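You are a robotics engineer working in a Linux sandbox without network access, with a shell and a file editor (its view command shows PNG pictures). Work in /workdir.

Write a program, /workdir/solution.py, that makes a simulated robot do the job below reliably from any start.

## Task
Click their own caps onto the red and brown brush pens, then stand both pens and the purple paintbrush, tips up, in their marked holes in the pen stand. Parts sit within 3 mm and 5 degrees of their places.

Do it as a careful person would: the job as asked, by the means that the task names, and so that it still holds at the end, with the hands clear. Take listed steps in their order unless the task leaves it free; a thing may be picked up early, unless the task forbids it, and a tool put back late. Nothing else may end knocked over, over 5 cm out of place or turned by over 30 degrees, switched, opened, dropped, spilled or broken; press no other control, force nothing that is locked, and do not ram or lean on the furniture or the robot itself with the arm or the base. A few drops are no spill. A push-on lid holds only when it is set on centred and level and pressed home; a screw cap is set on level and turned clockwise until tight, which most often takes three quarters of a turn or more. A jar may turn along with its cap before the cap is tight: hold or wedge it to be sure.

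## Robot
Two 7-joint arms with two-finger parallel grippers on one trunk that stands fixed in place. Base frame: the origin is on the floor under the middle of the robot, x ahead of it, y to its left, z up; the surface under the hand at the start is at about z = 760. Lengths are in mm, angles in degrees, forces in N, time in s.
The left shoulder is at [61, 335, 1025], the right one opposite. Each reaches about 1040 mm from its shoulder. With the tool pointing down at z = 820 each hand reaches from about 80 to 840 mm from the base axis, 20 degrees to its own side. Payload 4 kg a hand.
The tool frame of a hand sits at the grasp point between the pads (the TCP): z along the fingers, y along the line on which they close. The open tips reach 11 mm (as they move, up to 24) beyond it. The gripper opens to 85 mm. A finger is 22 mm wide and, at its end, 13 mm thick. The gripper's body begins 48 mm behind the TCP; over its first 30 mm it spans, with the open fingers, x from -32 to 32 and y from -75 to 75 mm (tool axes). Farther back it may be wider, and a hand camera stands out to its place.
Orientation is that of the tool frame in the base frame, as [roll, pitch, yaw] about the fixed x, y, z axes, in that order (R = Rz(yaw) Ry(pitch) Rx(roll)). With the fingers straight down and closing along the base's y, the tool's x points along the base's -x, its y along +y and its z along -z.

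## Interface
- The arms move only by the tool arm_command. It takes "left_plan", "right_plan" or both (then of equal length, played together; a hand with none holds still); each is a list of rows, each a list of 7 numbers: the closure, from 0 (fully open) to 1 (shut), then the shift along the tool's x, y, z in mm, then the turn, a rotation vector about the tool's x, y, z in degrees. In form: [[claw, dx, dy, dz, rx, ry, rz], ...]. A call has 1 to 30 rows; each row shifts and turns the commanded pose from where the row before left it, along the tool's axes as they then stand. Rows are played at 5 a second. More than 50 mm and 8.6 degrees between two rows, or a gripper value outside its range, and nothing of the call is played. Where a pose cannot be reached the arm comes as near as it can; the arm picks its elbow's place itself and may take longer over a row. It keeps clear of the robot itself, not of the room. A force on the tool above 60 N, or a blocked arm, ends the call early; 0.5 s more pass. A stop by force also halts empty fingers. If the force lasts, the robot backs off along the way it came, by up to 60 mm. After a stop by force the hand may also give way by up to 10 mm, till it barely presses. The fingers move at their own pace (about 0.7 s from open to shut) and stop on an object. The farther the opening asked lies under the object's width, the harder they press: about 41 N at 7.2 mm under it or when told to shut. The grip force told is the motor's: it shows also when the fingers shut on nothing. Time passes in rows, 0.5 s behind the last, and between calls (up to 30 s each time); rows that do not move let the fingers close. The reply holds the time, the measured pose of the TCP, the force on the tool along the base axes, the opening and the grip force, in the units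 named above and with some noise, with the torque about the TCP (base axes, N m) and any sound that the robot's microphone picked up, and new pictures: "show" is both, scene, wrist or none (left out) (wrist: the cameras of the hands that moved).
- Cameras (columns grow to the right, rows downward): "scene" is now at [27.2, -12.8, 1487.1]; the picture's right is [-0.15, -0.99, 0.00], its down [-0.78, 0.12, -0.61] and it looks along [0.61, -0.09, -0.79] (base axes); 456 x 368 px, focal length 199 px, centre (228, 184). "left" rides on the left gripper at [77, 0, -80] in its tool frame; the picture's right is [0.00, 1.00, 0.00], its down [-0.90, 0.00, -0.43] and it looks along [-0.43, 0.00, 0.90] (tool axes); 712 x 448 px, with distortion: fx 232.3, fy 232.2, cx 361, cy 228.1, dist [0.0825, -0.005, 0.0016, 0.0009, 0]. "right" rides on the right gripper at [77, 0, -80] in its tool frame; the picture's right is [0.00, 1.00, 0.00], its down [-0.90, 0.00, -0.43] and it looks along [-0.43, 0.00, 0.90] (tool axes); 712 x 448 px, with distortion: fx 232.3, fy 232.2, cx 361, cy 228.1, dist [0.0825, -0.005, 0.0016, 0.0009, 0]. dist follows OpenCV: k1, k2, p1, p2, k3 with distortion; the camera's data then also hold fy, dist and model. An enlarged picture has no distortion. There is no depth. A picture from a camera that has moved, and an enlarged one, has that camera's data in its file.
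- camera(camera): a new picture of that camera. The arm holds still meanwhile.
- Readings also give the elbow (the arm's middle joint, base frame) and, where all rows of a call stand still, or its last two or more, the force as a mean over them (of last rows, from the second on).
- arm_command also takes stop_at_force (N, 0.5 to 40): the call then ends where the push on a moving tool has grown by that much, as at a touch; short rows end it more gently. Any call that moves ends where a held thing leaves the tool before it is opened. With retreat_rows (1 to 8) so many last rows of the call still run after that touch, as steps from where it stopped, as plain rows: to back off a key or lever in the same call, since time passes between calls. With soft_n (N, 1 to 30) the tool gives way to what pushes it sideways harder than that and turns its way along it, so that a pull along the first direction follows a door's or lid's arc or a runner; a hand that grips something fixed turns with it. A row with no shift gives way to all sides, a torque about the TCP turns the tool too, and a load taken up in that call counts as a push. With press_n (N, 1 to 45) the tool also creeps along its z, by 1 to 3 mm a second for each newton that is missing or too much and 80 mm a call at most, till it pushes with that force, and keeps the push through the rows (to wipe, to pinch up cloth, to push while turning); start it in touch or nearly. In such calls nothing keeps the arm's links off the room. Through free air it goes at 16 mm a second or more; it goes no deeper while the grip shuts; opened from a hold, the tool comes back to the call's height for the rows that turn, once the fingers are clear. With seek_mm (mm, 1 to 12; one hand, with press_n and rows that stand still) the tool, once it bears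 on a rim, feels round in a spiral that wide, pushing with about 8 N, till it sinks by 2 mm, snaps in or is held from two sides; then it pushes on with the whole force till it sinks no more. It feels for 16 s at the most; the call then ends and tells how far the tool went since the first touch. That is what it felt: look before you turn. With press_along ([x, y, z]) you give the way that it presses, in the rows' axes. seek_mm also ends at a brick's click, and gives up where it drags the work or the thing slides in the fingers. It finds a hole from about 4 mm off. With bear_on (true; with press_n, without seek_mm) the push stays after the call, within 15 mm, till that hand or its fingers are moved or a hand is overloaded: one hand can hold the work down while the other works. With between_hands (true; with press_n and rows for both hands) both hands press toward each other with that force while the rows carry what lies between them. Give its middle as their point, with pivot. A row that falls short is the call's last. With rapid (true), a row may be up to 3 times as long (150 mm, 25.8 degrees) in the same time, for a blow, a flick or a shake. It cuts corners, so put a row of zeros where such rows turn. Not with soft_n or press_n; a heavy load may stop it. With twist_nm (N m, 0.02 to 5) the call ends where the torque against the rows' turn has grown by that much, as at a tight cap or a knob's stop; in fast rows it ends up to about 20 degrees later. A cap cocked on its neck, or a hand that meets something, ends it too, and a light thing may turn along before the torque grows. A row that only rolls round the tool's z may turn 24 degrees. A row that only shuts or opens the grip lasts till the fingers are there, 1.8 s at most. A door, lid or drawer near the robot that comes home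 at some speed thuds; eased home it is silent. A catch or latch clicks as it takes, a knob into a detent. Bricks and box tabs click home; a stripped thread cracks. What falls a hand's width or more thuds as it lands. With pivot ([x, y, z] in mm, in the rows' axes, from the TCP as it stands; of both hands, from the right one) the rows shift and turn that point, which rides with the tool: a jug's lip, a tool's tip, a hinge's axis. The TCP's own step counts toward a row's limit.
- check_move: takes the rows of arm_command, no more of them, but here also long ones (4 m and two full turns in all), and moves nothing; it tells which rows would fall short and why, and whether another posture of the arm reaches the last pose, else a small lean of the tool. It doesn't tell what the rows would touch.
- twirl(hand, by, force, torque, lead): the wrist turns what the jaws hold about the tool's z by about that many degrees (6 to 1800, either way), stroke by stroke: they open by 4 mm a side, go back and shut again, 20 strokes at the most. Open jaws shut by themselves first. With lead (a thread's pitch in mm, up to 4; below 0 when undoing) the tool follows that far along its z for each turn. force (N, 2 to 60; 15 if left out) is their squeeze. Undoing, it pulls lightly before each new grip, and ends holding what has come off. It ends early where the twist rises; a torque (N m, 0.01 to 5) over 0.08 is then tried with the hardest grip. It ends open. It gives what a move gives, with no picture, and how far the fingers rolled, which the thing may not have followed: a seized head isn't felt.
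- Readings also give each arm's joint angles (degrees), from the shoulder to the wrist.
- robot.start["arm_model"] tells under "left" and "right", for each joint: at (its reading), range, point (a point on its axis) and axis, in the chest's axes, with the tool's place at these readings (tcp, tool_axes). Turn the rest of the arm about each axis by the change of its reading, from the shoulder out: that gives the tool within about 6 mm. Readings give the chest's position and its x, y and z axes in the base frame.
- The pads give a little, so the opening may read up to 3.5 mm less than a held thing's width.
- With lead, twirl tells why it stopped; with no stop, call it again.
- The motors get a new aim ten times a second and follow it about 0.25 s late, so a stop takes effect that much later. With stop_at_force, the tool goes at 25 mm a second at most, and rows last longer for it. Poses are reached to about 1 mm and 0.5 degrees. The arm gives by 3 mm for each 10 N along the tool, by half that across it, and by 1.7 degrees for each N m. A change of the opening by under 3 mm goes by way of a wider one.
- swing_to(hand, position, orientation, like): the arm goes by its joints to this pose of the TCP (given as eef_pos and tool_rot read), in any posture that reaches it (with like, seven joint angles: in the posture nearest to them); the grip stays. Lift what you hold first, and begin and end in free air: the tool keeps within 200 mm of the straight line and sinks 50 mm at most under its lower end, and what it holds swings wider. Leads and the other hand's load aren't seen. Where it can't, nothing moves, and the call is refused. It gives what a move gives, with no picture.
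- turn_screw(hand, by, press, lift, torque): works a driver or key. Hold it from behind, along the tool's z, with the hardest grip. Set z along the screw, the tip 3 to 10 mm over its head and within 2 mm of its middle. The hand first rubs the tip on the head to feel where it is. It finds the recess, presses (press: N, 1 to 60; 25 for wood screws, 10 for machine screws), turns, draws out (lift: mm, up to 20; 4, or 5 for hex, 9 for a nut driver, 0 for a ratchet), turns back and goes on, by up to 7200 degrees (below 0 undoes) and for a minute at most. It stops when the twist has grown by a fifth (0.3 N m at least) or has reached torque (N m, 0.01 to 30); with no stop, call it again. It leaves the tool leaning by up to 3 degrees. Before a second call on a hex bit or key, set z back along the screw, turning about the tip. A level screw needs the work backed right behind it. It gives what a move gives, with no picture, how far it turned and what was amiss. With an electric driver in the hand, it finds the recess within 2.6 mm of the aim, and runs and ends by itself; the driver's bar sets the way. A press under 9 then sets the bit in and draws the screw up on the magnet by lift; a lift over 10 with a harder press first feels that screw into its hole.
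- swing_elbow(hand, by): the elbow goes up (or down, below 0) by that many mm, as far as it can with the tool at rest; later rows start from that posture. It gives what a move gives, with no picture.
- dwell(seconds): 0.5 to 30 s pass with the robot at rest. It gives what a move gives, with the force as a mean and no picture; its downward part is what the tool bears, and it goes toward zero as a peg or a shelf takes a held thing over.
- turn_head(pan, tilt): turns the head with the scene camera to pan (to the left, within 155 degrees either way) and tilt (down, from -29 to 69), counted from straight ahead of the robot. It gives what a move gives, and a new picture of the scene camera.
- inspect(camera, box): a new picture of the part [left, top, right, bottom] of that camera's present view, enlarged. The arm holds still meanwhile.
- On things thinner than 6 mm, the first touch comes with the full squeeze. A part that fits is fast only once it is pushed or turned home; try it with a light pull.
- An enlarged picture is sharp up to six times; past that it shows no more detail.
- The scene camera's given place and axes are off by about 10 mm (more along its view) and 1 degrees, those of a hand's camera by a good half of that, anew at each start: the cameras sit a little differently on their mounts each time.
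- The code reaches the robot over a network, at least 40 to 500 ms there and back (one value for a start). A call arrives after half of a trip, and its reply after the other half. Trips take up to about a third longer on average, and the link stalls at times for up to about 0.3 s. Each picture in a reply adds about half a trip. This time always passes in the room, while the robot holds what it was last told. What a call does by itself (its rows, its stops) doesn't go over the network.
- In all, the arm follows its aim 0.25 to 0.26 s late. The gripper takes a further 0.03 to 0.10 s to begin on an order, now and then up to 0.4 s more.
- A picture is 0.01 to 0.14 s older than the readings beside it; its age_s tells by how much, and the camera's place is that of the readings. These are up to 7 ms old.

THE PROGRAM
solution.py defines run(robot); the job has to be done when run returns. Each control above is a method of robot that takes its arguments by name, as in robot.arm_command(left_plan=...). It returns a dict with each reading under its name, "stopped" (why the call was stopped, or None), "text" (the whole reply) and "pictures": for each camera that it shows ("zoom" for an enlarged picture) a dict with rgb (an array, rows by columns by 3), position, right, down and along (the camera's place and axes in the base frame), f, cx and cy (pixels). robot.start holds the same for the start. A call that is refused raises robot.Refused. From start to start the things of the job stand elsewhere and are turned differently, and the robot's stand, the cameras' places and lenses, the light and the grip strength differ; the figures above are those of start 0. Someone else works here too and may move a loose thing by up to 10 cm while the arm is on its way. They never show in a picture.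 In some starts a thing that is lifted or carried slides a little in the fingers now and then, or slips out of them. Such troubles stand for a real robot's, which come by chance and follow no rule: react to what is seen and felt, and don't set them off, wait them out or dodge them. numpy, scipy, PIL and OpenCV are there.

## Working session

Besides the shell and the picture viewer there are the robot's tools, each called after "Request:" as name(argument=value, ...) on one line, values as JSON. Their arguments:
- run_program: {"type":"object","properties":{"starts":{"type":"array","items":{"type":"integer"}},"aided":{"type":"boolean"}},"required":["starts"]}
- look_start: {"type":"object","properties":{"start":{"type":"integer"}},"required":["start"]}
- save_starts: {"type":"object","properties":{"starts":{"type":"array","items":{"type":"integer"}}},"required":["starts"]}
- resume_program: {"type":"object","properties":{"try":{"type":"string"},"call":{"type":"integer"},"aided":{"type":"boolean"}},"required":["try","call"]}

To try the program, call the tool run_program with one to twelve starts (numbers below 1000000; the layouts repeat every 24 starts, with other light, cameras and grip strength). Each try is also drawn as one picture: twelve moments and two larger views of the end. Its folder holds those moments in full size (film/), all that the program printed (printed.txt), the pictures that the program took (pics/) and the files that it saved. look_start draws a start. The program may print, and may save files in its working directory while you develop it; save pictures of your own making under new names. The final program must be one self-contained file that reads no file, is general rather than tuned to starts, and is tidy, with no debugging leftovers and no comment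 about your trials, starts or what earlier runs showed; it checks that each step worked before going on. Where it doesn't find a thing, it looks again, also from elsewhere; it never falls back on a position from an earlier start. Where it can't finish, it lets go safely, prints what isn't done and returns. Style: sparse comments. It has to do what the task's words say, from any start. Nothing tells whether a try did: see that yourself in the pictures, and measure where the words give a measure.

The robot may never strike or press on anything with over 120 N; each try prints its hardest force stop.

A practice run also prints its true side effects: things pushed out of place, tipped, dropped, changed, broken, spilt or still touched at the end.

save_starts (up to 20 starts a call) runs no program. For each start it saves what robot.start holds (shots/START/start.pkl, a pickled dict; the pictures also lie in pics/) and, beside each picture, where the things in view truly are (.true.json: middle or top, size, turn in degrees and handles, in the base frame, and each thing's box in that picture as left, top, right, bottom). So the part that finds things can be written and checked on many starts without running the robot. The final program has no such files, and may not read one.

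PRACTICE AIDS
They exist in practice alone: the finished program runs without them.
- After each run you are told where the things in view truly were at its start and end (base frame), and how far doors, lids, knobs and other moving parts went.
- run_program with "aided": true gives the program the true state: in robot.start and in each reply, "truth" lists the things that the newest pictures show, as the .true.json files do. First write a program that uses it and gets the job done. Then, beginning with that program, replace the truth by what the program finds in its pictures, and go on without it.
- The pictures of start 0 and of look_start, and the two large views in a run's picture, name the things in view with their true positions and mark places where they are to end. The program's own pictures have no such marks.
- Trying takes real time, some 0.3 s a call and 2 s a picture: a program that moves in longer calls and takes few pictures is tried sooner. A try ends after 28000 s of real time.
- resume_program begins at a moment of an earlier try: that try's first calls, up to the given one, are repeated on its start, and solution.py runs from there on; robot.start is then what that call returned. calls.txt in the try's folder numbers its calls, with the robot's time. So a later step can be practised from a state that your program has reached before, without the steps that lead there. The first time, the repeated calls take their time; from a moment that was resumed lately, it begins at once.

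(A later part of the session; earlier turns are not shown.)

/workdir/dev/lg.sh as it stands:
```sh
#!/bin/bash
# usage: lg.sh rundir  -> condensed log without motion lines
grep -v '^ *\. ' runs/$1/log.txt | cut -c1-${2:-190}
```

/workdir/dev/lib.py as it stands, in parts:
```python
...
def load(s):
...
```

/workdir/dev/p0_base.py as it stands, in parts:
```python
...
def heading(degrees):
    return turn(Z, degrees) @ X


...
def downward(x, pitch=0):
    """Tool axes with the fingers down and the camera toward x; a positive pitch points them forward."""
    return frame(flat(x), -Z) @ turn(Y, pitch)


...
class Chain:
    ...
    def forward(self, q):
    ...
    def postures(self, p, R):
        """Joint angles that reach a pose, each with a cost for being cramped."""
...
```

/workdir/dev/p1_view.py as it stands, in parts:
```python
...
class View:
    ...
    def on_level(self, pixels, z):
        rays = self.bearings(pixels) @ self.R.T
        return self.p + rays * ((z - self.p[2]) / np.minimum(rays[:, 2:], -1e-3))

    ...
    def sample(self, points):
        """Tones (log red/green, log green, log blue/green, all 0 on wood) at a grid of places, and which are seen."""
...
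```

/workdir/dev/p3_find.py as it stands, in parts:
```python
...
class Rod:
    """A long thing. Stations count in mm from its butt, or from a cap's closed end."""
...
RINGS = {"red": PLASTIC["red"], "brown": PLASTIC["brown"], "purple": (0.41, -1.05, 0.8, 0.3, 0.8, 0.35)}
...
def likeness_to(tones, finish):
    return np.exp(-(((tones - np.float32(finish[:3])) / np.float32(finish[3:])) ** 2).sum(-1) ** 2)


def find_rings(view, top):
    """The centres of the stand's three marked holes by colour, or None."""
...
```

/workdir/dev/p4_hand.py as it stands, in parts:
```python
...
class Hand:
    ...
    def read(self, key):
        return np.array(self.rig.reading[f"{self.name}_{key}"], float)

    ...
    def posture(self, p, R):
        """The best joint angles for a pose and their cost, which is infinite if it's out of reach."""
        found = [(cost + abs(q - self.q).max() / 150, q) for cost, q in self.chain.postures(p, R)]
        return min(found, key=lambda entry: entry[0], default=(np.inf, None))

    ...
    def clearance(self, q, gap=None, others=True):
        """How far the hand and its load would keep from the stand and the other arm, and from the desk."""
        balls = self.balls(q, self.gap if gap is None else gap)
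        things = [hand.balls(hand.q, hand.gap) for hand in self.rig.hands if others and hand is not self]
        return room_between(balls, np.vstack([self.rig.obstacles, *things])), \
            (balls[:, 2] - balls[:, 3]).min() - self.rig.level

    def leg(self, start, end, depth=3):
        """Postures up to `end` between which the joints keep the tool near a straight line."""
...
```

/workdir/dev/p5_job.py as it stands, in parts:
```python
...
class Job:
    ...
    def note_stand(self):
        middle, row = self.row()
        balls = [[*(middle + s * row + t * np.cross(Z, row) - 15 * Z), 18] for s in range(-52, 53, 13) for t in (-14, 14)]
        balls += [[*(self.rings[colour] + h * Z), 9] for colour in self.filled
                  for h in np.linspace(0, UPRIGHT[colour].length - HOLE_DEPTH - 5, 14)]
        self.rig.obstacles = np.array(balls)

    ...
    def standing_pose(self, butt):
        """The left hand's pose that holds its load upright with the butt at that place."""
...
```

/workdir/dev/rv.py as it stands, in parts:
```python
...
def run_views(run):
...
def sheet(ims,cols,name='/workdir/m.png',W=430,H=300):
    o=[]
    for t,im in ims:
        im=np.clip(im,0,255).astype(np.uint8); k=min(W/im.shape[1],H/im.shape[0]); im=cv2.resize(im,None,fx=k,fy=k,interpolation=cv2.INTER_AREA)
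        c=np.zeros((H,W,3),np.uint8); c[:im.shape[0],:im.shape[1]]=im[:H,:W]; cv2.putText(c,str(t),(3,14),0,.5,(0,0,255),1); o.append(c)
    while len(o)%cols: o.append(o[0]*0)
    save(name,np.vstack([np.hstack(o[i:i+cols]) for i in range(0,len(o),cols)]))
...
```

```bash
cd /workdir && ./dev/lg.sh 014_start7 190 | awk '/> stand /{f=1} f' | grep -v -E 'T (red|brown)|search|> (survey|insert|sight_hole|standing_pose)' | head -150
```

```text
> stand purple @478 t=901.0
 > ready purple paintbrush range(58, 80, 3) 76 -20 @478 t=901.0
  > find purple paintbrush @478 t=901.0
  < find  = [<purple paintbrush mid [ 545.6 -123.1  763.3] hd 49.1 el 0.0 m 0.88> V484]
  > free_spot <purple paintbrush mid [ 545.6 -123.1  763.3] hd 49.1 el 0.0 m 0.88> [380 220] 45 @484 t=910.3
  < free_spot  = [374.  166.  759.6]
  < choose [<grip left purple paintbrush s58 p-20 w1 e0 o0 crowd 0 cost = <grip left purple paintbrush s70 p-20 w1 e0 o0 crowd 0 cost 3.3>
 < ready  = [<grip left purple paintbrush s70 p-20 w1 e0 o0 crowd 0 cost 3.3> [374.  166.  759.6]]
 > pick <grip left purple paintbrush s70 p-20 w1 e0 o0 crowd 0 cost 3.3> [374.  166.  759.6] @489 t=919.6
    T round paintbrush [545.0, -124.0, 770.0] -71.0 86
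    T round paintbrush [545.0, -123.0, 817.0] -71.0 86
 < pick <purple paintbrush mid [ 545.1 -123.3  763.3] hd 49.1 el 0.0 m 0.77> gap 7.0
 > find_stand  @500 t=940.9
    T round paintbrush [545.0, -123.0, 816.0] -71.0 86
   T round paintbrush [545.0, -123.0, 816.0] -70.0 86
 FAULT stand [ 48. -71.   0.]
 < standing_pose  = [[ 441.7 -430.4  910. ] arr]
   T round paintbrush [543.0, -123.0, 898.0] -70.0 86
   T round paintbrush [525.0, -201.0, 907.0] -179.0 69
   T round paintbrush [505.0, -286.0, 914.0] 155.0 49
   T round paintbrush [489.0, -328.0, 921.0] 139.0 41
   T round paintbrush [475.0, -368.0, 924.0] 134.0 26
   T round paintbrush [459.0, -406.0, 928.0] 127.0 10
   T round paintbrush [446.0, -446.0, 924.0] 113.0 4
     T round paintbrush [446.0, -446.0, 925.0] 113.0 4
   ! sight_hole: the purple ring can't be made out
  ! insert: the purple ring can't be made out
   T round paintbrush [446.0, -446.0, 970.0] 113.0 4
 ! stand: the purple ring can't be made out
> recover the purple ring can't be made out @517 t=974.8
 > lay left @517 t=974.8
  ! lay: no clear way for the right hand
 > lay left @517 t=974.8
  ! lay: no clear way for the right hand
 > lay left @517 t=974.8
  ! lay: no clear way for the right hand
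 > lay left @517 t=974.8
  ! lay: no clear way for the right hand
 > set_down left @517 t=974.8
    T round paintbrush [446.0, -447.0, 853.0] 114.0 4
    T round paintbrush [441.0, -407.0, 843.0] 120.0 30
    T round paintbrush [444.0, -415.0, 850.0] 120.0 18
> stand purple @520 t=986.1
 > ready purple paintbrush range(58, 80, 3) 76 -20 @520 t=986.1
  > find purple paintbrush @520 t=986.1
     T round paintbrush [485.0, -363.0, 764.0] 155.0 89
  < find  = [<purple paintbrush mid [ 484.6 -361.4  763.3] hd 65.2 el 0.0 m 0.74> V526]
  > free_spot <purple paintbrush mid [ 484.6 -361.4  763.3] hd 65.2 el 0.0 m 0.74> [380 220] 45 @526 t=1005.0
  < free_spot  = [374.  166.  759.6]
  > set_out <purple paintbrush mid [ 484.6 -361.4  763.3] hd 65.2 el 0.0 m 0.74> V526 [374.  166.  759.6] @532 t=1016.9
   ! set_out: the purple paintbrush is out of reach
  ! ready: the purple paintbrush is out of reach
 ! stand: the purple paintbrush is out of reach
> recover the purple paintbrush is out of reach @532 t=1016.9
> stand purple @532 t=1016.9
 > ready purple paintbrush range(58, 80, 3) 76 -20 @532 t=1016.9
  > find purple paintbrush @532 t=1016.9
  < find  = [<purple paintbrush mid [ 485.9 -361.4  763.3] hd 65.0 el 0.0 m 0.88> V538]
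  > free_spot <purple paintbrush mid [ 485.9 -361.4  763.3] hd 65.0 el 0.0 m 0.88> [380 220] 45 @538 t=1028.9
  < free_spot  = [376.  166.  759.6]
  > set_out <purple paintbrush mid [ 485.9 -361.4  763.3] hd 65.0 el 0.0 m 0.88> V538 [376.  166.  759.6] @544 t=1040.4
   ! set_out: the purple paintbrush is out of reach
  ! ready: the purple paintbrush is out of reach
 ! stand: the purple paintbrush is out of reach
> recover the purple paintbrush is out of reach @544 t=1040.4
> stand purple @544 t=1040.4
 > ready purple paintbrush range(58, 80, 3) 76 -20 @544 t=1040.4
  > find purple paintbrush @544 t=1040.4
  < find  = [<purple paintbrush mid [ 486.1 -362.3  763.3] hd 65.0 el 0.0 m 0.89> V550]
  > free_spot <purple paintbrush mid [ 486.1 -362.3  763.3] hd 65.0 el 0.0 m 0.89> [380 220] 45 @550 t=1052.4
  < free_spot  = [374.  166.  759.6]
  > set_out <purple paintbrush mid [ 486.1 -362.3  763.3] hd 65.0 el 0.0 m 0.89> V550 [374.  166.  759.6] @556 t=1064.3
   ! set_out: the purple paintbrush is out of reach
  ! ready: the purple paintbrush is out of reach
 ! stand: the purple paintbrush is out of reach
> recover the purple paintbrush is out of reach @556 t=1064.3
> stand brown @556 t=1064.3
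 > ready brown capped pen range(58, 80, 3) 76 -20 @556 t=1064.3
  > find brown capped pen @556 t=1064.3
  < find  = [<brown capped pen mid [381.3 219.2 764.7] hd -14.6 el 0.0 m 0.94> V558]
  > free_spot <brown capped pen mid [381.3 219.2 764.7] hd -14.6 el 0.0 m 0.94> [380 220] 45 @558 t=1068.4
  < free_spot  = [380.  218.  759.6]
  < choose [<grip left brown capped pen s58 p-20 w1 e0 o0 crowd 0 cost  = <grip left brown capped pen s76 p-20 w1 e0 o0 crowd 0 cost 2.2>
 < ready  = [<grip left brown capped pen s76 p-20 w1 e0 o0 crowd 0 cost 2.2> [380.  218.  759.6]]
 > pick <grip left brown capped pen s76 p-20 w1 e0 o0 crowd 0 cost 2.2> [380.  218.  759.6] @560 t=1071.5
 < pick <brown capped pen mid [379.8 219.6 764.7] hd -15.2 el 0.0 m 0.79> gap 10.5
 > find_stand  @568 t=1087.7
 < standing_pose  = [[ 398.5 -317.3  915.7] arr]
  < sight_hole  = [<brown capped pen mid [ 397.9 -337.6  902.9] hd 97.9 el 88.8 m 0.41> [ 400.1 -340.7  802.6]]
  < sight_hole  = [<brown capped pen mid [ 400.2 -340.9  902.6] hd -103.2 el 89.7 m 0.46> [ 399.4 -340.6  802.6]]
 < survey  = [<brown capped pen mid [ 399.8 -340.   839.3] hd 36.6 el 89.9 m 0.74>]
> stand red @597 t=1132.4
 > ready red capped pen range(58, 80, 3) 76 -20 @597 t=1132.4
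  > find red capped pen @597 t=1132.4
  < find  = [<red capped pen mid [377.6 273.5 764.7] hd -14.7 el 0.0 m 0.89> V606]
  > free_spot <red capped pen mid [377.6 273.5 764.7] hd -14.7 el 0.0 m 0.89> [380 220] 45 @606 t=1150.6
  < free_spot  = [380.  220.  759.6]
  < choose [<grip left red capped pen s58 p-20 w1 e0 o0 crowd 0 cost 1. = <grip left red capped pen s76 p-20 w1 e0 o0 crowd 0 cost 1.8>
 < ready  = [<grip left red capped pen s76 p-20 w1 e0 o0 crowd 0 cost 1.8> [380.  220.  759.6]]
 > pick <grip left red capped pen s76 p-20 w1 e0 o0 crowd 0 cost 1.8> [380.  220.  759.6] @608 t=1153.4
 < pick <red capped pen mid [376.8 274.4 764.7] hd -14.7 el 0.0 m 0.60> gap 10.4
 > find_stand  @616 t=1167.7
 < standing_pose  = [[ 398.9 -275.1  915.7] arr]
  < sight_hole  = [<red capped pen mid [ 399.3 -296.   902.4] hd 65.4 el 89.3 m 0.60> [ 399.8 -298.1  802.2]]
 < survey  = [<red capped pen mid [ 399.7 -298.6  839.3] hd 101.9 el 89.8 m 0.80>]
> check_stand  @639 t=1207.8
 > find_stand  @640 t=1216.4
 < survey  = [<brown capped pen mid [ 399.7 -339.7  839.3] hd 5.1 el 89.6 m 0.85> <red capped pen mid [ 399.3 -298.4  839.3] hd 119.8 el 89.4 m 0.90>]
> stand purple @646 t=1225.5
 > ready purple paintbrush range(58, 80, 3) 76 -20 @646 t=1225.5
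  > find purple paintbrush @646 t=1225.5
  < find  = [<purple paintbrush mid [ 486.2 -361.7  763.3] hd 64.9 el 0.0 m 0.84> V656]
  > free_spot <purple paintbrush mid [ 486.2 -361.7  763.3] hd 64.9 el 0.0 m 0.84> [380 220] 45 @656 t=1246.5
  < free_spot  = [384.  224.  759.6]
  > set_out <purple paintbrush mid [ 486.2 -361.7  763.3] hd 64.9 el 0.0 m 0.84> V656 [384.  224.  759.6] @662 t=1257.6
   < choose [<grip left purple paintbrush s6 p0 w1 e0 o0 crowd 0 cost 1. = <grip right purple paintbrush s94 p0 w1 e0 o0 crowd 0 cost 1.5>
   > pick <grip right purple paintbrush s94 p0 w1 e0 o0 crowd 0 cost 1.5> [384.  224.  759.6] @662 t=1257.6
      T round paintbrush [485.0, -362.0, 764.0] 155.0 89
      T round paintbrush [484.0, -363.0, 809.0] 155.0 89
   < pick <purple paintbrush mid [ 485.2 -361.3  763.3] hd 65.4 el 0.0 m 0.86> gap 7.7
   > lay right @674 t=1282.3
      T round paintbrush [479.0, -361.0, 951.0] 155.0 89
      T round paintbrush [453.0, -214.0, 950.0] 135.0 89
      T round paintbrush [427.0, -69.0, 950.0] 115.0 89
      T round paintbrush [402.0, 77.0, 950.0] 97.0 89
      T round paintbrush [379.0, 221.0, 950.0] 75.0 89
      T round paintbrush [383.0, 224.0, 807.0] 75.0 89
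      T round paintbrush [383.0, 225.0, 781.0] 75.0 89
      T round paintbrush [383.0, 224.0, 764.0] 75.0 89
  > find purple paintbrush @684 t=1302.9
  < find  = [<purple paintbrush mid [384.8 222.8 763.3] hd -15.0 el 0.0 m 0.70> V694]
  > free_spot <purple paintbrush mid [384.8 222.8 763.3] hd -15.0 el 0.0 m 0.70> [380 220] 45 @694 t=1325.9
  < free_spot  = [380.  220.  759.6]
  < choose [<grip left purple paintbrush s58 p-20 w1 e0 o0 crowd 0 cost = <grip left purple paintbrush s76 p-20 w1 e0 o0 crowd 0 cost 2.2>
 < ready  = [<grip left purple paintbrush s76 p-20 w1 e0 o0 crowd 0 cost 2.2> [380.  220.  759.6]]
 > pick <grip left purple paintbrush s76 p-20 w1 e0 o0 crowd 0 cost 2.2> [380.  220.  759.6] @696 t=1329.9
    T round paintbrush [383.0, 223.0, 810.0] 75.0 89
 < pick <purple paintbrush mid [384.9 223.  763.3] hd -14.9 el 0.0 m 0.79> gap 7.7
 > find_stand  @704 t=1346.2
    T round paintbrush [383.0, 223.0, 809.0] 75.0 89
 < standing_pose  = [[ 376.1 -382.1  915.4] arr]
 ! stand: no clear way for the left hand
> recover no clear way for the left hand @708 t=1354.2
 > lay left @708 t=1354.2
    T round paintbrush [378.0, 221.0, 807.0] 75.0 89
    T round paintbrush [377.0, 221.0, 781.0] 75.0 89
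    T round paintbrush [379.0, 221.0, 764.0] 75.0 89
    T round paintbrush [378.0, 220.0, 764.0] 75.0 89
> stand purple @713 t=1362.4
 > ready purple paintbrush range(58, 80, 3) 76 -20 @713 t=1362.4
```

```bash
cd /workdir && for s in 0 1; do grep -v '^ *T ' runs/014_start$s/log.txt | grep -m1 -B14 -A3 "a pose is out" | cut -c1-200; echo; done; ./dev/lg.sh 014_start6 120 | grep -E '^(>|FAULT)|FAULT'
```

```text
  > find red cap [left right] @76 t=160.2
   . 77 swing l t=163.9 p [545.4  19.3 963.3] err 0.5 dq 3 F [0. 0. 0.] gap 84.7 q [ 24  40 -27  69  28  74 -82]  
   < search V78 red cap 759.62 = [<red cap mid [695.3  13.4 765.6] hd 107.3 el 0.0 m 0.97> <red cap mid [617.4  17.8 765.6] hd -178.4 el 0.0 m 0.21> <red cap mid [ 569.7 -205.   765.6] hd -173.7 el 0.
   . 79 swing l t=167.5 p [640.6 -17.5 887.9] err 0.8 dq 1 F [ 0.   0.8 -0.5] gap 84.7 q [ 27  58 -23  47  29  76 -76]  
   < search V80 red cap 759.62 = [<red cap mid [695.3  14.4 765.6] hd -72.9 el 0.0 m 0.99> <red cap mid [609.6  18.4 765.6] hd 179.7 el 0.0 m 0.25> <red cap mid [699.1  17.  765.6] hd -57.5 el 0.0 m 0
  < find  = [<red cap mid [695.3  14.4 765.6] hd -72.9 el 0.0 m 0.99> V80]
  > free_spot <red cap mid [695.3  14.4 765.6] hd -72.9 el 0.0 m 0.99> [410  40] 70 @80 t=167.5
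   . 81 swing l t=171.4 p [485.4   2.  926.3] err 0.6 dq 2 F [-0.2  0.8 -0.9] gap 84.7 q [ 25  38 -29  81  26  65 -90]  
   . 82 swing l t=173.3 p [346.    9.6 953.5] err 0.3 dq 4 F [ 0.1  0.5 -0.2] gap 85.3 q [  27   26  -40   98   29   65 -108]  
  < free_spot  = [410.   40.  759.6]
  > set_out <red cap mid [695.3  14.4 765.6] hd -72.9 el 0.0 m 0.99> V80 [410.   40.  759.6] @83 t=173.3
   < choose [<grip left red cap s23 p0 w1 e0 o0 crowd 0 cost 0.0> <grip  = <grip left red cap s23 p12 w1 e1 o0 crowd 0 cost 0.9>
   FAULT move red cap [75.  8.  0.]
   > pick <grip left red cap s23 p12 w1 e1 o0 crowd 0 cost 0.9> [410.   40.  759.6] @83 t=173.3
    ! pick: a pose is out of the left hand's reach
   ! set_out: a pose is out of the left hand's reach
  ! ready_cap: a pose is out of the left hand's reach
 ! cap_pen: a pose is out of the left hand's reach

   < choose [<grip left purple paintbrush s6 p0 w1 e0 o0 crowd 0 cost 1. = <grip right purple paintbrush s94 p0 w-1 e0 o0 crowd 0 cost 1.1>
   > pick <grip right purple paintbrush s94 p0 w-1 e0 o0 crowd 0 cost 1.1> [418.  296.  759.4] @435 t=819.4
    . 436 swing l t=824.8 p [346.6 363.3 998.8] err 0.3 dq 1 F [ 0.1  0.5 -0.3] gap 85.0 q [-81  22 -89 112  17  69 113]  
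    . 437 swing l t=827.5 p [ 330.2  480.2 1029.3] err 0.3 dq 4 F [ 0.1  0.2 -0.2] gap 85.0 q [-96  30 -98 106  30  80 152]  
    . 438 swing r t=830.0 p [ 424.3 -364.8  946.2] err 0.6 dq 0 F [-0.3 -0.1  0.4] gap 85.1 q [-60  35 -76 108  33  64 129]  
    . 439 swing r t=832.6 p [ 550.2 -257.8  843.1] err 0.6 dq 1 F [-0.5 -0.7 -0.6] gap 85.1 q [-17  46 -43  92  36  57 119]  
    . 441 arm_c r t=834.4 p [ 550.1 -258.6  843.1] F [-0.1 -0.  -0.4] gap 16.7 q [-17  46 -43  92  36  57 119]  
    . 442 swing r t=835.5 p [ 550.6 -260.   799.4] err 0.4 dq 6 F [ 0.4  0.4 -0.1] gap 16.7 q [-16  49 -40  94  39  51 116]  
    . 443 arm_c r t=838.1 p [ 550.7 -259.3  784.2] F [0.6 0.3 0. ] gap 16.7 q [-15  50 -39  95  40  49 115] stopped in row 10 (right hand): the force on the tool changed by as much as was asked; the c
    . 444 arm_c r t=839.1 p [ 550.8 -260.2  784.1] F [-0.1 -0.6  0. ] gap 17.1 q [-15  50 -39  95  40  49 115]  
    . 445 arm_c r t=840.3 p [ 550.8 -260.5  784.1] F [ 0.1 -0.4  0.1] gap 7.2 q [-15  50 -39  95  40  49 115]  
    . 446 arm_c r t=841.7 p [ 551.7 -260.1  829.7] F [-0.4 -1.   0.5] gap 7.2 q [-16  47 -42  92  36  55 118]  
   < pick <purple paintbrush mid [ 550.4 -259.5  763. ] hd -24.4 el 0.0 m 0.68> gap 7.2
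   > lay right @446 t=841.7
    ! lay: a pose is out of the right hand's reach
   ! set_out: a pose is out of the right hand's reach
  ! ready: a pose is out of the right hand's reach
 ! stand: a pose is out of the right hand's reach

> calibrate  @0 t=0
> find_stand  @37 t=90.5
> cap_pen red @75 t=174.7
 FAULT move red cap [ 75. -10.   0.]
> recover the red cap isn't where it was @176 t=401.3
> cap_pen brown @188 t=433.6
  FAULT slide right brown cap -3.1 6.3
> cap_pen red @318 t=707.4
 FAULT drop left <red pen mid [400.7 185.  814.6] hd -15.0 el 0.2 m 0.89>
> recover the red pen slipped out of the fingers @372 t=840.9
> cap_pen red @380 t=858.6
    FAULT slide left red pen -4.9 -4.0
 FAULT slide right red cap 5.7 4.3
> stand purple @501 t=1117.0
> stand brown @552 t=1220.3
> stand red @606 t=1331.5
> check_stand  @656 t=1434.7
> recover None @671 t=1473.0
```

```bash
cd /workdir && grep -v '^ *T ' runs/014_start6/log.txt | awk '/> find_stand/{f=1} /> cap_pen/{exit} f' | cut -c1-150; for d in runs/01[234]_*; do echo -n "${d:5}:$(grep -m1 '> cap_pen' $d/log.txt | sed 's/.*@//;s/ t=.*//') "; done; ./dev/lg.sh 014_start1 150 | grep -v -E 'T (red|brown)|search' | awk '/! lay: a pose/{f=1} f' | head -40
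```

```text
> find_stand  @37 t=90.5
 . 38 swing l t=100.7 p [467.  227.7 960.2] err 0.7 dq 0 F [-0.3  0.3  0.3] gap 85.0 q [-27  32 -56  96  22  66   5]  
 . 39 swing l t=104.4 p [415.9 304.5 984.8] err 0.4 dq 1 F [-0.2 -0.9 -0.6] gap 85.0 q [-50  26 -68 104  18  67  56]  
 . 40 swing l t=110.3 p [ 330.3  479.9 1029.7] err 0.4 dq 5 F [ 0.  -0.9 -0.5] gap 85.0 q [-96  30 -98 106  30  80 152]  
 . 41 swing r t=112.9 p [ 372.9 -372.7 1004.7] err 0.5 dq 1 F [-0.7  0.2 -0.7] gap 85.5 q [-72  24 -80 106  18  72 127]  
 . 42 swing r t=115.6 p [ 452.8 -285.4  964.4] err 0.6 dq 2 F [ 0.1 -0.6 -0.1] gap 85.5 q [-38  31 -58  97  18  68  96]  
 . 44 swing r t=118.9 p [ 515.7 -152.3  972.3] err 0.7 dq 0 F [-0.2  0.9 -0.3] gap 85.5 q [-14  36 -50  84  18  69  70]  
 . 45 swing r t=121.3 p [600.5 -13.5 963.6] err 0.7 dq 1 F [ 0.4 -0.5 -0.3] gap 85.5 q [ 11  49 -39  55  21  77  50]  
 . 47 swing r t=124.6 p [452.   -5.1 964.1] err 0.3 dq 1 F [-0.2  0.1 -0.8] gap 85.5 q [ 14  34 -33  81   9  67  74]  
 . 49 swing r t=127.5 p [520.2 110.6 962.6] err 0.5 dq 1 F [0.2 0.  0.4] gap 85.5 q [ 25  45 -28  62   9  66  74]  
 . 50 swing r t=130.1 p [597.1 231.4 949.3] err 0.6 dq 2 F [-0.9  0.3  0.8] gap 85.5 q [ 36  62 -24  29  10  72  76]  
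 . 52 swing r t=133.5 p [598.4  97.7 962.1] err 0.4 dq 2 F [-0.4  0.1 -0.4] gap 85.5 q [ 20  51 -35  52  17  69  76]  
 . 53 swing r t=135.3 p [607.4 -29.2 964.1] err 0.2 dq 2 F [-0.2 -1.  -1. ] gap 85.5 q [  7  46 -38  62  18  70  83]  
 . 54 swing r t=137.1 p [ 613.5 -157.8  970.6] err 0.8 dq 1 F [-0.6  0.1 -0.2] gap 85.5 q [ -2  42 -29  64  11  75  97]  
 . 55 swing r t=138.9 p [ 632.5 -286.   964.3] err 0.9 dq 1 F [ 0.3 -0.2 -0.2] gap 85.5 q [-12  46 -27  57  10  84 110]  
 . 57 swing r t=142.2 p [ 668.3 -131.1  961.6] err 0.5 dq 0 F [-0.9 -0.2  0.1] gap 85.5 q [  2  46 -26  58  10  70  84]  
 . 58 swing r t=144.3 p [714.5  26.9 946.7] err 1.1 dq 2 F [-0.7  0.2  0.2] gap 85.5 q [ 16  53 -22  49   8  59  63]  
 . 60 swing r t=147.2 p [563.  143.7 960.8] err 0.6 dq 1 F [0.2 0.4 0.7] gap 85.5 q [ 30  49 -24  53  11  66  44]  
 . 61 swing r t=149.2 p [420.1 266.  964.1] err 0.3 dq 3 F [ 0.2 -0.3 -0.3] gap 85.5 q [ 51  55 -20  37  12  81  28]  
 . 63 swing r t=152.7 p [421.8 126.3 967.7] err 0.7 dq 1 F [ 1.1  0.9 -0.2] gap 85.5 q [ 39  37 -16  71   2  67  47]  
 . 64 swing r t=154.7 p [428.2  -9.6 968.3] err 0.4 dq 0 F [-0.2  0.4 -0.4] gap 85.5 q [ 21  27 -20  89  -1  62  66]  
 . 65 swing r t=157.1 p [ 430.8 -146.6  969.7] err 0.5 dq 1 F [-0.1 -0.5  0.3] gap 85.5 q [  2  21 -24  98  -2  63  89]  
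 . 66 swing r t=159.5 p [ 452.9 -285.4  964.8] err 0.9 dq 2 F [-0.2 -1.5  0.8] gap 85.5 q [-30  26 -43  98   9  66 106]  
 . 68 swing r t=162.7 p [ 369.7 -132.4  971. ] err 0.9 dq 0 F [ 0.2  0.9 -0.4] gap 85.5 q [-11  22 -50 103   9  64  95]  
 . 69 swing r t=164.8 p [315.5  28.6 964.2] err 0.2 dq 2 F [ 0.7 -1.   1.6] gap 85.5 q [ 14  33 -53  92  18  67  81]  
 . 71 swing r t=167.8 p [408.6 -45.2 971.2] err 0.1 dq 1 F [-0.1  0.4 -0.7] gap 85.5 q [  7  30 -39  90   8  67  81]  
 . 72 swing r t=170.1 p [ 513.8 -113.7  971.1] err 1.3 dq 1 F [ 0.   0.6 -0.1] gap 85.5 q [ -1  34 -33  81   6  68  74]  
 . 73 swing r t=171.8 p [ 614.1 -184.2  973. ] err 1.0 dq 0 F [ 0.2 -0.2  0.5] gap 85.5 q [ -6  40 -29  67   8  72  63]  
 . 74 swing r t=174.7 p [ 727.8 -255.6  964.3] err 0.6 dq 1 F [ 0.   0.6 -0.4] gap 85.5 q [ -5  53 -23  41  10  82  51]  
012_start0:44 012_start10:45 012_start11:43 012_start12:44 012_start13:44 012_start14:44 012_start15:43 012_start16:44 012_start17:43 012_start9:43 013_start1003:43 013_start117:44 013_start142:44 013_start167:45 013_start2050:44 013_start31337:43 013_start42:44 013_start500012:45 013_start67:44 013_start92:44 014_start0:44 014_start1:43 014_start2:44 014_start3:43 014_start4:43 014_start5:44 014_start6:75 014_start7:44     ! lay: a pose is out of the right hand's reach
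   ! set_out: a pose is out of the right hand's reach
  ! ready: a pose is out of the right hand's reach
 ! stand: a pose is out of the right hand's reach
> recover a pose is out of the right hand's reach @446 t=841.7
 > lay right @446 t=841.7
  ! lay: a pose is out of the right hand's reach
 > lay right @446 t=841.7
  ! lay: a pose is out of the right hand's reach
 > lay right @446 t=841.7
  ! lay: a pose is out of the right hand's reach
 > lay right @446 t=841.7
  ! lay: a pose is out of the right hand's reach
 > set_down right @446 t=841.7
    T round paintbrush [545.0, -257.0, 785.0] 62.0 105
    T round paintbrush [545.0, -257.0, 785.0] 63.0 105
> stand purple @449 t=847.5
 > ready purple paintbrush range(58, 80, 3) 76 -20 @449 t=847.5
  > find purple paintbrush @449 t=847.5
  < find  = [<purple paintbrush mid [ 545.1 -255.8  763. ] hd -25.1 el 0.0 m 0.78> V459]
  > free_spot <purple paintbrush mid [ 545.1 -255.8  763. ] hd -25.1 el 0.0 m 0.78> [380 220] 45 @459 t=866.1
  < free_spot  = [386.  304.  759.4]
  > set_out <purple paintbrush mid [ 545.1 -255.8  763. ] hd -25.1 el 0.0 m 0.78> V459 [386.  304.  759.4] @464 t=876.0
   < choose [<grip left purple paintbrush s6 p0 w1 e0 o0 crowd 0 cost 1. = <grip right purple paintbrush s94 p0 w-1 e0 o0 crowd 0 cost 1.1>
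   > pick <grip right purple paintbrush s94 p0 w-1 e0 o0 crowd 0 cost 1.1> [386.  304.  759.4] @464 t=876.0
      T round paintbrush [545.0, -257.0, 785.0] 64.0 105
      T round paintbrush [545.0, -257.0, 829.0] 64.0 105
   < pick <purple paintbrush mid [ 550.3 -260.1  763. ] hd -24.7 el 0.0 m 0.69> gap 7.0
   > lay right @475 t=898.0
      T round paintbrush [494.0, -124.0, 843.0] 67.0 105
      T round paintbrush [457.0, 17.0, 841.0] 68.0 105
      T round paintbrush [416.0, 156.0, 846.0] 67.0 107
      T round paintbrush [397.0, 225.0, 848.0] 69.0 106
      T round paintbrush [380.0, 306.0, 828.0] 74.0 105
      T round paintbrush [381.0, 306.0, 802.0] 74.0 105
      T round paintbrush [380.0, 306.0, 784.0] 74.0 105
      T round paintbrush [374.0, 309.0, 764.0] 76.0 89
  > find purple paintbrush @484 t=913.5
  < find  = [<purple paintbrush mid [376.  309.8 763. ] hd -14.2 el 0.0 m 0.63> V487]
  > free_spot <purple paintbrush mid [376.  309.8 763. ] hd -14.2 el 0.0 m 0.63> [380 220] 45 @487 t=924.8
```

```bash
cd /workdir && export OMP_NUM_THREADS=1 OPENBLAS_NUM_THREADS=1 && cat > /tmp/a.py <<'E'
exec(open('/workdir/dev/rv.py').read())
V,level=run_views('014_start6')
ims=[]
for n in (43,48,67,75):
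    v=V[n]; r=find_rings(v,level+42); print(n,r)
    for c,y in (('purple',-182),('brown',-140),('red',-98)):
        ring=np.array([400,y,802])+11*np.array([[heading(a) for a in range(0,360,20)]])
        t,seen=v.sample(ring); print('  ',c,np.median(t[0],0),seen.mean(),likeness_to(t,RINGS[c]).mean())
    ims.append((n,v.rgb))
sheet(ims,2,W=712,H=450)
E
python3 /tmp/a.py
```

```text
43 None
   purple [ 0.42 -1.22  0.81] 1.0 0.9972086
   brown [ 0.35 -1.29 -0.06] 1.0 0.9996083
   red [ 1.3  -1.52  0.14] 0.2777777777777778 0.7187079
48 None
   purple [-0.07 -1.04  0.09] 0.0 1.1993593e-18
   brown [-0.05 -1.02  0.08] 0.0 0.20702347
   red [ 1.24 -1.42  0.13] 0.7777777777777778 0.988534
67 None
   purple [ 0.42 -1.24  0.81] 1.0 0.99635017
   brown [ 0.34 -1.3  -0.06] 1.0 0.99925774
   red [ 1.3  -1.53  0.14] 0.2777777777777778 0.67405486
75 {'red': array([398.9 , -98.72, 802.  ]), 'brown': array([ 398.9 , -140.72,  802.  ]), 'purple': array([ 398.9 , -182.72,  802.  ])}
   purple [ 0.3  -0.86  0.67] 1.0 0.7171239
   brown [ 0.23 -0.97  0.01] 1.0 0.6741224
   red [ 1.03 -1.24  0.09] 0.6666666666666666 0.5094993
```

View /workdir/m.png

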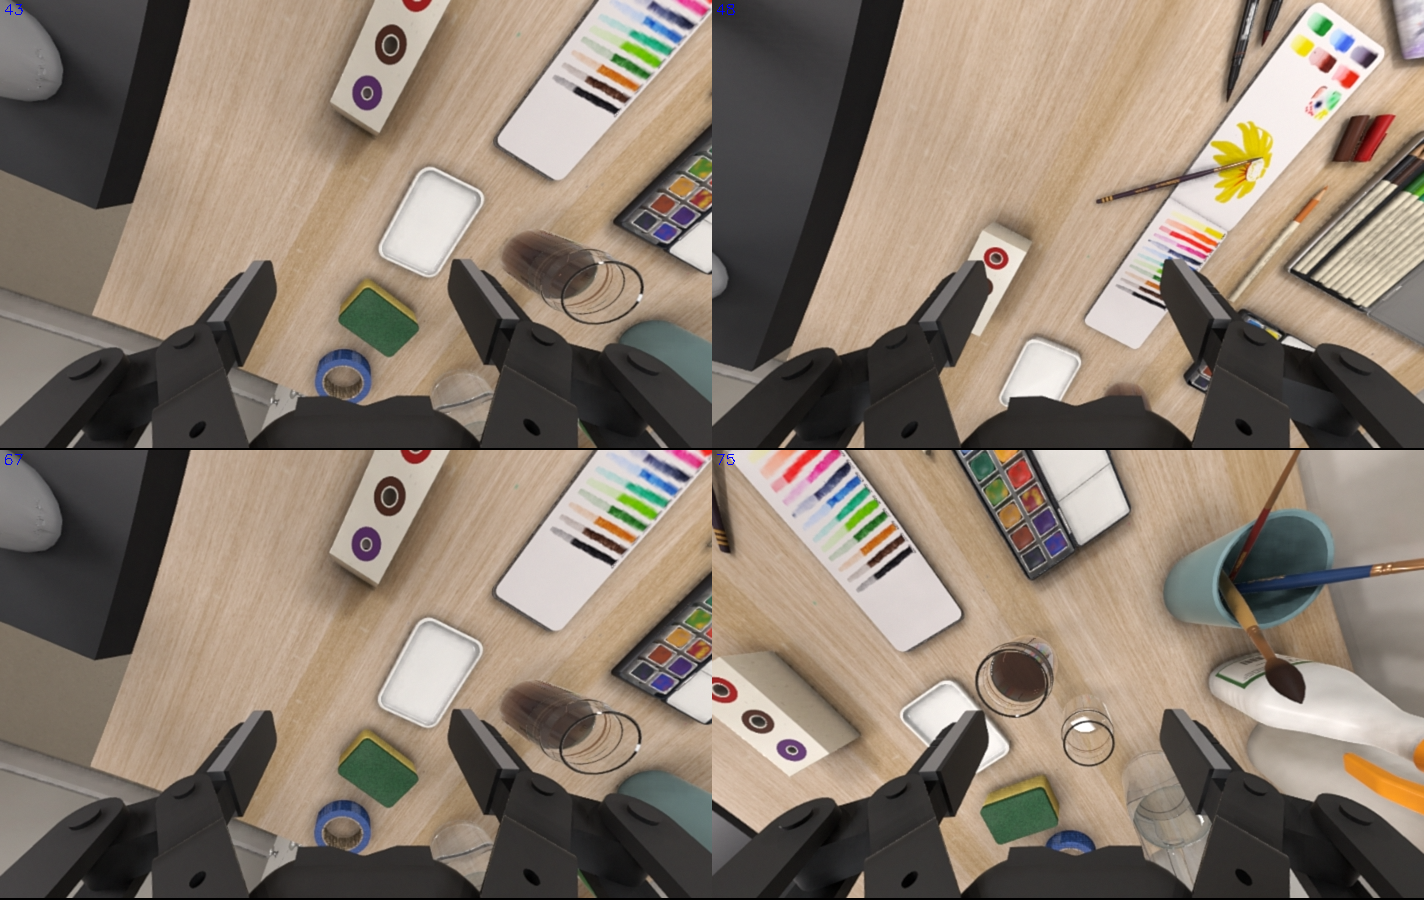

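```bash
cd /workdir && ls shots | head -30; ls shots/0 shots/0/pics 2>/dev/null | head; python3 - <<'E'
import json,glob,pickle
seen={}
for f in glob.glob('/workdir/shots/*/**/*.true.json',recursive=True)+glob.glob('/workdir/start0/**/*.true.json',recursive=True):
    T=json.load(open(f)); T=T if isinstance(T,list) else T.get('things',T)
    st=[t for t in T if t['name']=='pen stand']
    if not st: continue
    o=st[0]['centre']
    for t in T:
        c=t.get('centre') or t.get('top')
        top=c[2]+t['size'][2]/2 if 'centre' in t else c[2]
        if top>830: seen[t['name']]=([c[0]-o[0]+400,c[1]-o[1]-340,c[2]],t['size'],top,t.get('tilt'))
for k,v in sorted(seen.items(),key=lambda kv:kv[1][0][0]): print(k,v)
E
```

```text
0
1
10
11
12
13
14
15
16
17
18
19
2
20
21
22
23
3
4
5
6
7
8
9
shots/0:
pics
start.pkl

shots/0/pics:
000_left.json
000_left.png
000_left.true.json
000_right.json
000_right.pngTraceback (most recent call last):
  File "<stdin>", line 10, in <module>
KeyError: 'size'
```

```bash
cd /workdir && python3 - <<'E'
import json,glob,pickle
seen={}
T=json.load(open('shots/0/pics/000_scene.true.json')); print(str(T)[:500])
for f in glob.glob('/workdir/shots/*/pics/*.true.json'):
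    T=json.load(open(f)); T=T if isinstance(T,list) else T.get('things',T)
    st=[t for t in T if t['name']=='pen stand']
    if not st: continue
    o=st[0]['centre']
    for t in T:
        c=t.get('centre') or t.get('top')
        if c and c[2]>785: seen[t['name']]=([c[0]-o[0]+400,c[1]-o[1]-340,c[2]],{k:v for k,v in t.items() if k not in('name','centre','box')})
for k,v in sorted(seen.items(),key=lambda kv:kv[1][0][0]): print(k,str(v)[:200])
E
```

```text
{'time_s': 0.0, 'things': [{'name': 'red brush pen', 'centre': [511.0, 88.0, 765.0], 'size': [11.0, 11.0, 131.0], 'yaw': -156.0, 'tilt': 90, 'foot_top_z': [759.0, 772.0], 'box': [170, 197, 198, 212]}, {'name': 'brown brush pen', 'centre': [510.0, 58.0, 765.0], 'size': [11.0, 11.0, 131.0], 'yaw': -156.0, 'tilt': 90, 'foot_top_z': [759.0, 772.0], 'box': [177, 197, 204, 211]}, {'name': 'round paintbrush', 'centre': [540.0, -147.0, 770.0], 'size': [8.0, 8.0, 187.0], 'yaw': -70.0, 'tilt': 85, 'foot_t
rinse jar ([675.0, -435.0, 807.0], {'size': [72.0, 71.0, 95.0], 'yaw': -90.0, 'tilt': 0, 'foot_top_z': [760.0, 855.0]})
```

```bash
cd /workdir && export OMP_NUM_THREADS=1 OPENBLAS_NUM_THREADS=1 && cat > /tmp/a.py <<'E'
exec(open('/workdir/dev/rv.py').read())
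V,level=run_views('014_start6')
v=V[75]; print(v.p, v.on_level([[490,130]],760), v.on_level([[580,240]],980), v.on_level([[580,240]],1000))
im=cv2.imread('runs/014_start6/pics/000_scene.png')[...,::-1]
sheet([('scene',im),(56,V[56].rgb),(59,V[59].rgb),(51,V[51].rgb)],2,W=712,H=500)
E
python3 /tmp/a.py
```

```text
[ 755.03 -207.37 1057.82] [[ 899.57 -256.02  760.  ]] [[ 804.55 -267.36  980.  ]] [[ 791.82 -251.94 1000.  ]]
```

View /workdir/m.png

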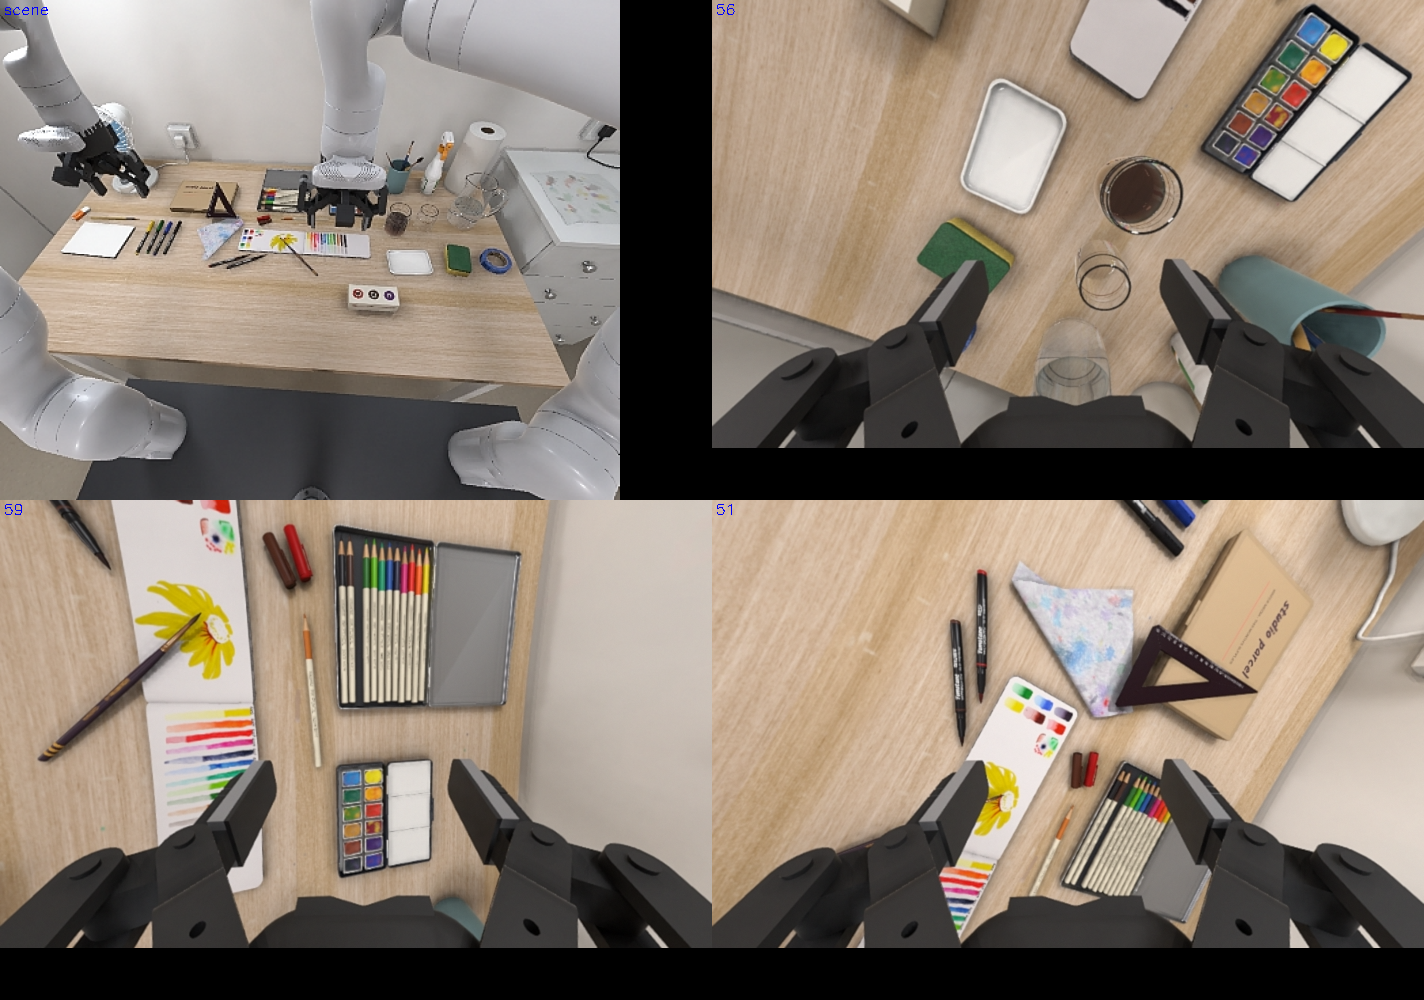

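```bash
cd /workdir && export OMP_NUM_THREADS=1 OPENBLAS_NUM_THREADS=1 && grep -v '^ *T ' runs/014_start7/log.txt | grep -E '^ *\. (51[2-7]|70[2-8]) ' | cut -c1-130 && cat > dev/off.py <<'E'
exec(open('/workdir/dev/rv.py').read())
class Fake:
    class Refused(Exception): pass
    def __init__(s,n): s.start=pickle.load(open(f'/workdir/shots/{n}/start.pkl','rb'))
def setq(h,q,gap=None):
    q=np.array(q,float); p,R=h.chain.forward(q)[:2]; r=h.rig.reading
    r[h.name+'_eef_pos']=p; r[h.name+'_tool_rot']=Rotation.from_matrix(R).as_euler('xyz',degrees=True); r[h.name+'_joint angles']=q
    if gap is not None: r[h.name+'_finger_gap']=gap
def state(job,run,n):
    for l in open(f'/workdir/runs/{run}/log.txt'):
        m=re.match(r'\s*\. (\d+) \S+ (\w) t=.* gap (\S+) q \[(.*?)\]',l)
        if m and int(m[1])<=n: setq(job.rig.hands[m[2]=='r'],m[4].split(),float(m[3]))
    V,M,level=pickle.load(open(f'/workdir/runs/{run}/views.pkl','rb'))
    hs=[v for v in V if v[0]<=n][-1][3]
    for h,x in zip(job.rig.hands,hs): h.load=x[3] and Rod(**x[3])
def probe(h,goal,headroom):
    ends=[h.chain.forward(q)[:2] for q in (h.q,goal)]
    print('start',np.round(h.clearance(h.q)),'goal',np.round(h.clearance(goal)),goal.round())
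    for altitude in h.rig.level + np.array([0, 90, 150, 210, 280, 350]):
        raised = [min((q for _, q in h.chain.postures(np.array([*p[:2], altitude]), R)), key=lambda q: abs(q - near).max(), default=None) for (p, R), near in zip(ends, (h.q, goal)) if p[2] < altitude - 10]
        stops = [h.q] + [q for q in raised if q is not None] + [goal]
        path = [q for a, b in zip(stops, stops[1:]) for q in h.leg(a, b)]
        qs=[q for a, b in zip([h.q] + path, path) for q in np.linspace(a, b, 2 + int(abs(b - a).max() / 4))]
        c=np.array([h.clearance(q) for q in qs]); i=c[:,0].argmin()
        print(altitude,[q is not None for q in raised],c.min(0).round(),h.chain.forward(qs[i])[0].round(),np.round(h.clearance(qs[i],others=False)))
E
cat > /tmp/a.py <<'E'
exec(open('/workdir/dev/off.py').read())
job=Job(Fake(7)); state(job,'014_start7',708)
job.rings={c:np.array([400,y,802.]) for c,y in (('purple',-382),('brown',-340),('red',-298))}; job.filled={'red','brown'}; job.note_stand()
p,R=job.standing_pose(job.rings['purple']+30*Z); probe(job.left,job.left.posture(p,R)[1],40)
state(job,'014_start7',517); job.filled=set(); job.rings={c:v+[48,-71,0] for c,v in job.rings.items()}; job.note_stand()
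probe(job.right,job.right.posture(np.array([330,-480,1030.]),downward(heading(160)))[1],110)
E
python3 /tmp/a.py
```

```text
   . 512 swing r t=967.2 p [ 412.5 -543.5  985.1] err 0.3 dq 0 F [-0.4 -0.8  0.1] gap 84.9 q [-75  40 -62  85  18  82 104]  
   . 513 swing r t=970.4 p [ 512.6 -624.5  920.9] err 0.8 dq 1 F [-0.3  0.2 -0.3] gap 84.9 q [-50  52 -25  55   5  91  57]  
   . 515 swing r t=972.3 p [ 587.3 -532.1  957. ] err 0.6 dq 1 F [ 0.2 -0.4 -0.2] gap 84.9 q [-31  48 -26  53  18  91  72]  
 . 517 arm_c l t=974.8 p [ 442.2 -429.9  955.5] F [ 0.   0.7 -0.8] gap 7.0 q [ 48  55 -16  79  32 -21 -11]  
  . 702 arm_c l t=1343.6 p [375.5 225.8 786.6] F [ 0.  -0.5  1.7] gap 17.3 q [ -2  45 -29 107  21  55 -24]  
  . 703 arm_c l t=1344.8 p [375.5 225.8 786.5] F [ 0.2 -0.1 -0.1] gap 7.7 q [ -2  45 -29 107  21  55 -24]  
  . 704 arm_c l t=1346.2 p [375.7 225.1 832.3] F [ 0.2 -0.6  0.6] gap 7.7 q [ -3  40 -31 105  18  61 -22]  
  . 705 arm_c r t=1348.0 p [ 330.1 -480.  1029.6] F [-0.1 -0.1  0.1] gap 85.2 q [-97  29 -97 106  30  79 152]  
  . 706 swing r t=1350.9 p [ 430.  -394.1  963.3] err 0.2 dq 2 F [-0.1 -0.9  0.7] gap 85.2 q [-55  31 -59  99  19  70 111]  
 . 708 swing r t=1354.2 p [ 329.8 -479.9 1029.4] err 0.3 dq 5 F [ 0.8  0.3 -0.3] gap 85.2 q [-96  30 -98 106  30  80 151]  
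start [445.  40.] goal [13. 69.] [  84.   79.  -20.   29.   91.   88. -106.]
760.0 [] [-11.  40.] [ 378. -347.  916.] [-11.  64.]
850.0 [True] [-11.  40.] [ 378. -347.  918.] [-11.  65.]
910.0 [True] [-11.  40.] [ 377. -338.  922.] [-11.  70.]
970.0 [True, True] [-7. 40.] [ 377. -351.  976.] [ -7. 123.]
1040.0 [True, True] [-10.  40.] [ 376. -380. 1044.] [ 53. 193.]
1110.0 [True, False] [-12.  40.] [ 380. -349.  932.] [-12.  80.]
start [ 77. 182.] goal [ 63. 262.] [-101.   27. -101.  108.   27.   79.  153.]
760.0 [] [ -9. 182.] [ 409. -486. 1022.] [207. 244.]
850.0 [] [ -9. 182.] [ 409. -486. 1022.] [207. 244.]
910.0 [] [ -9. 182.] [ 409. -486. 1022.] [207. 244.]
970.0 [] [ -9. 182.] [ 409. -486. 1022.] [207. 244.]
1040.0 [True] [ -7. 182.] [ 407. -486. 1049.] [233. 272.]
1110.0 [False, True] [ -6. 182.] [ 412. -478. 1065.] [251. 286.]
```

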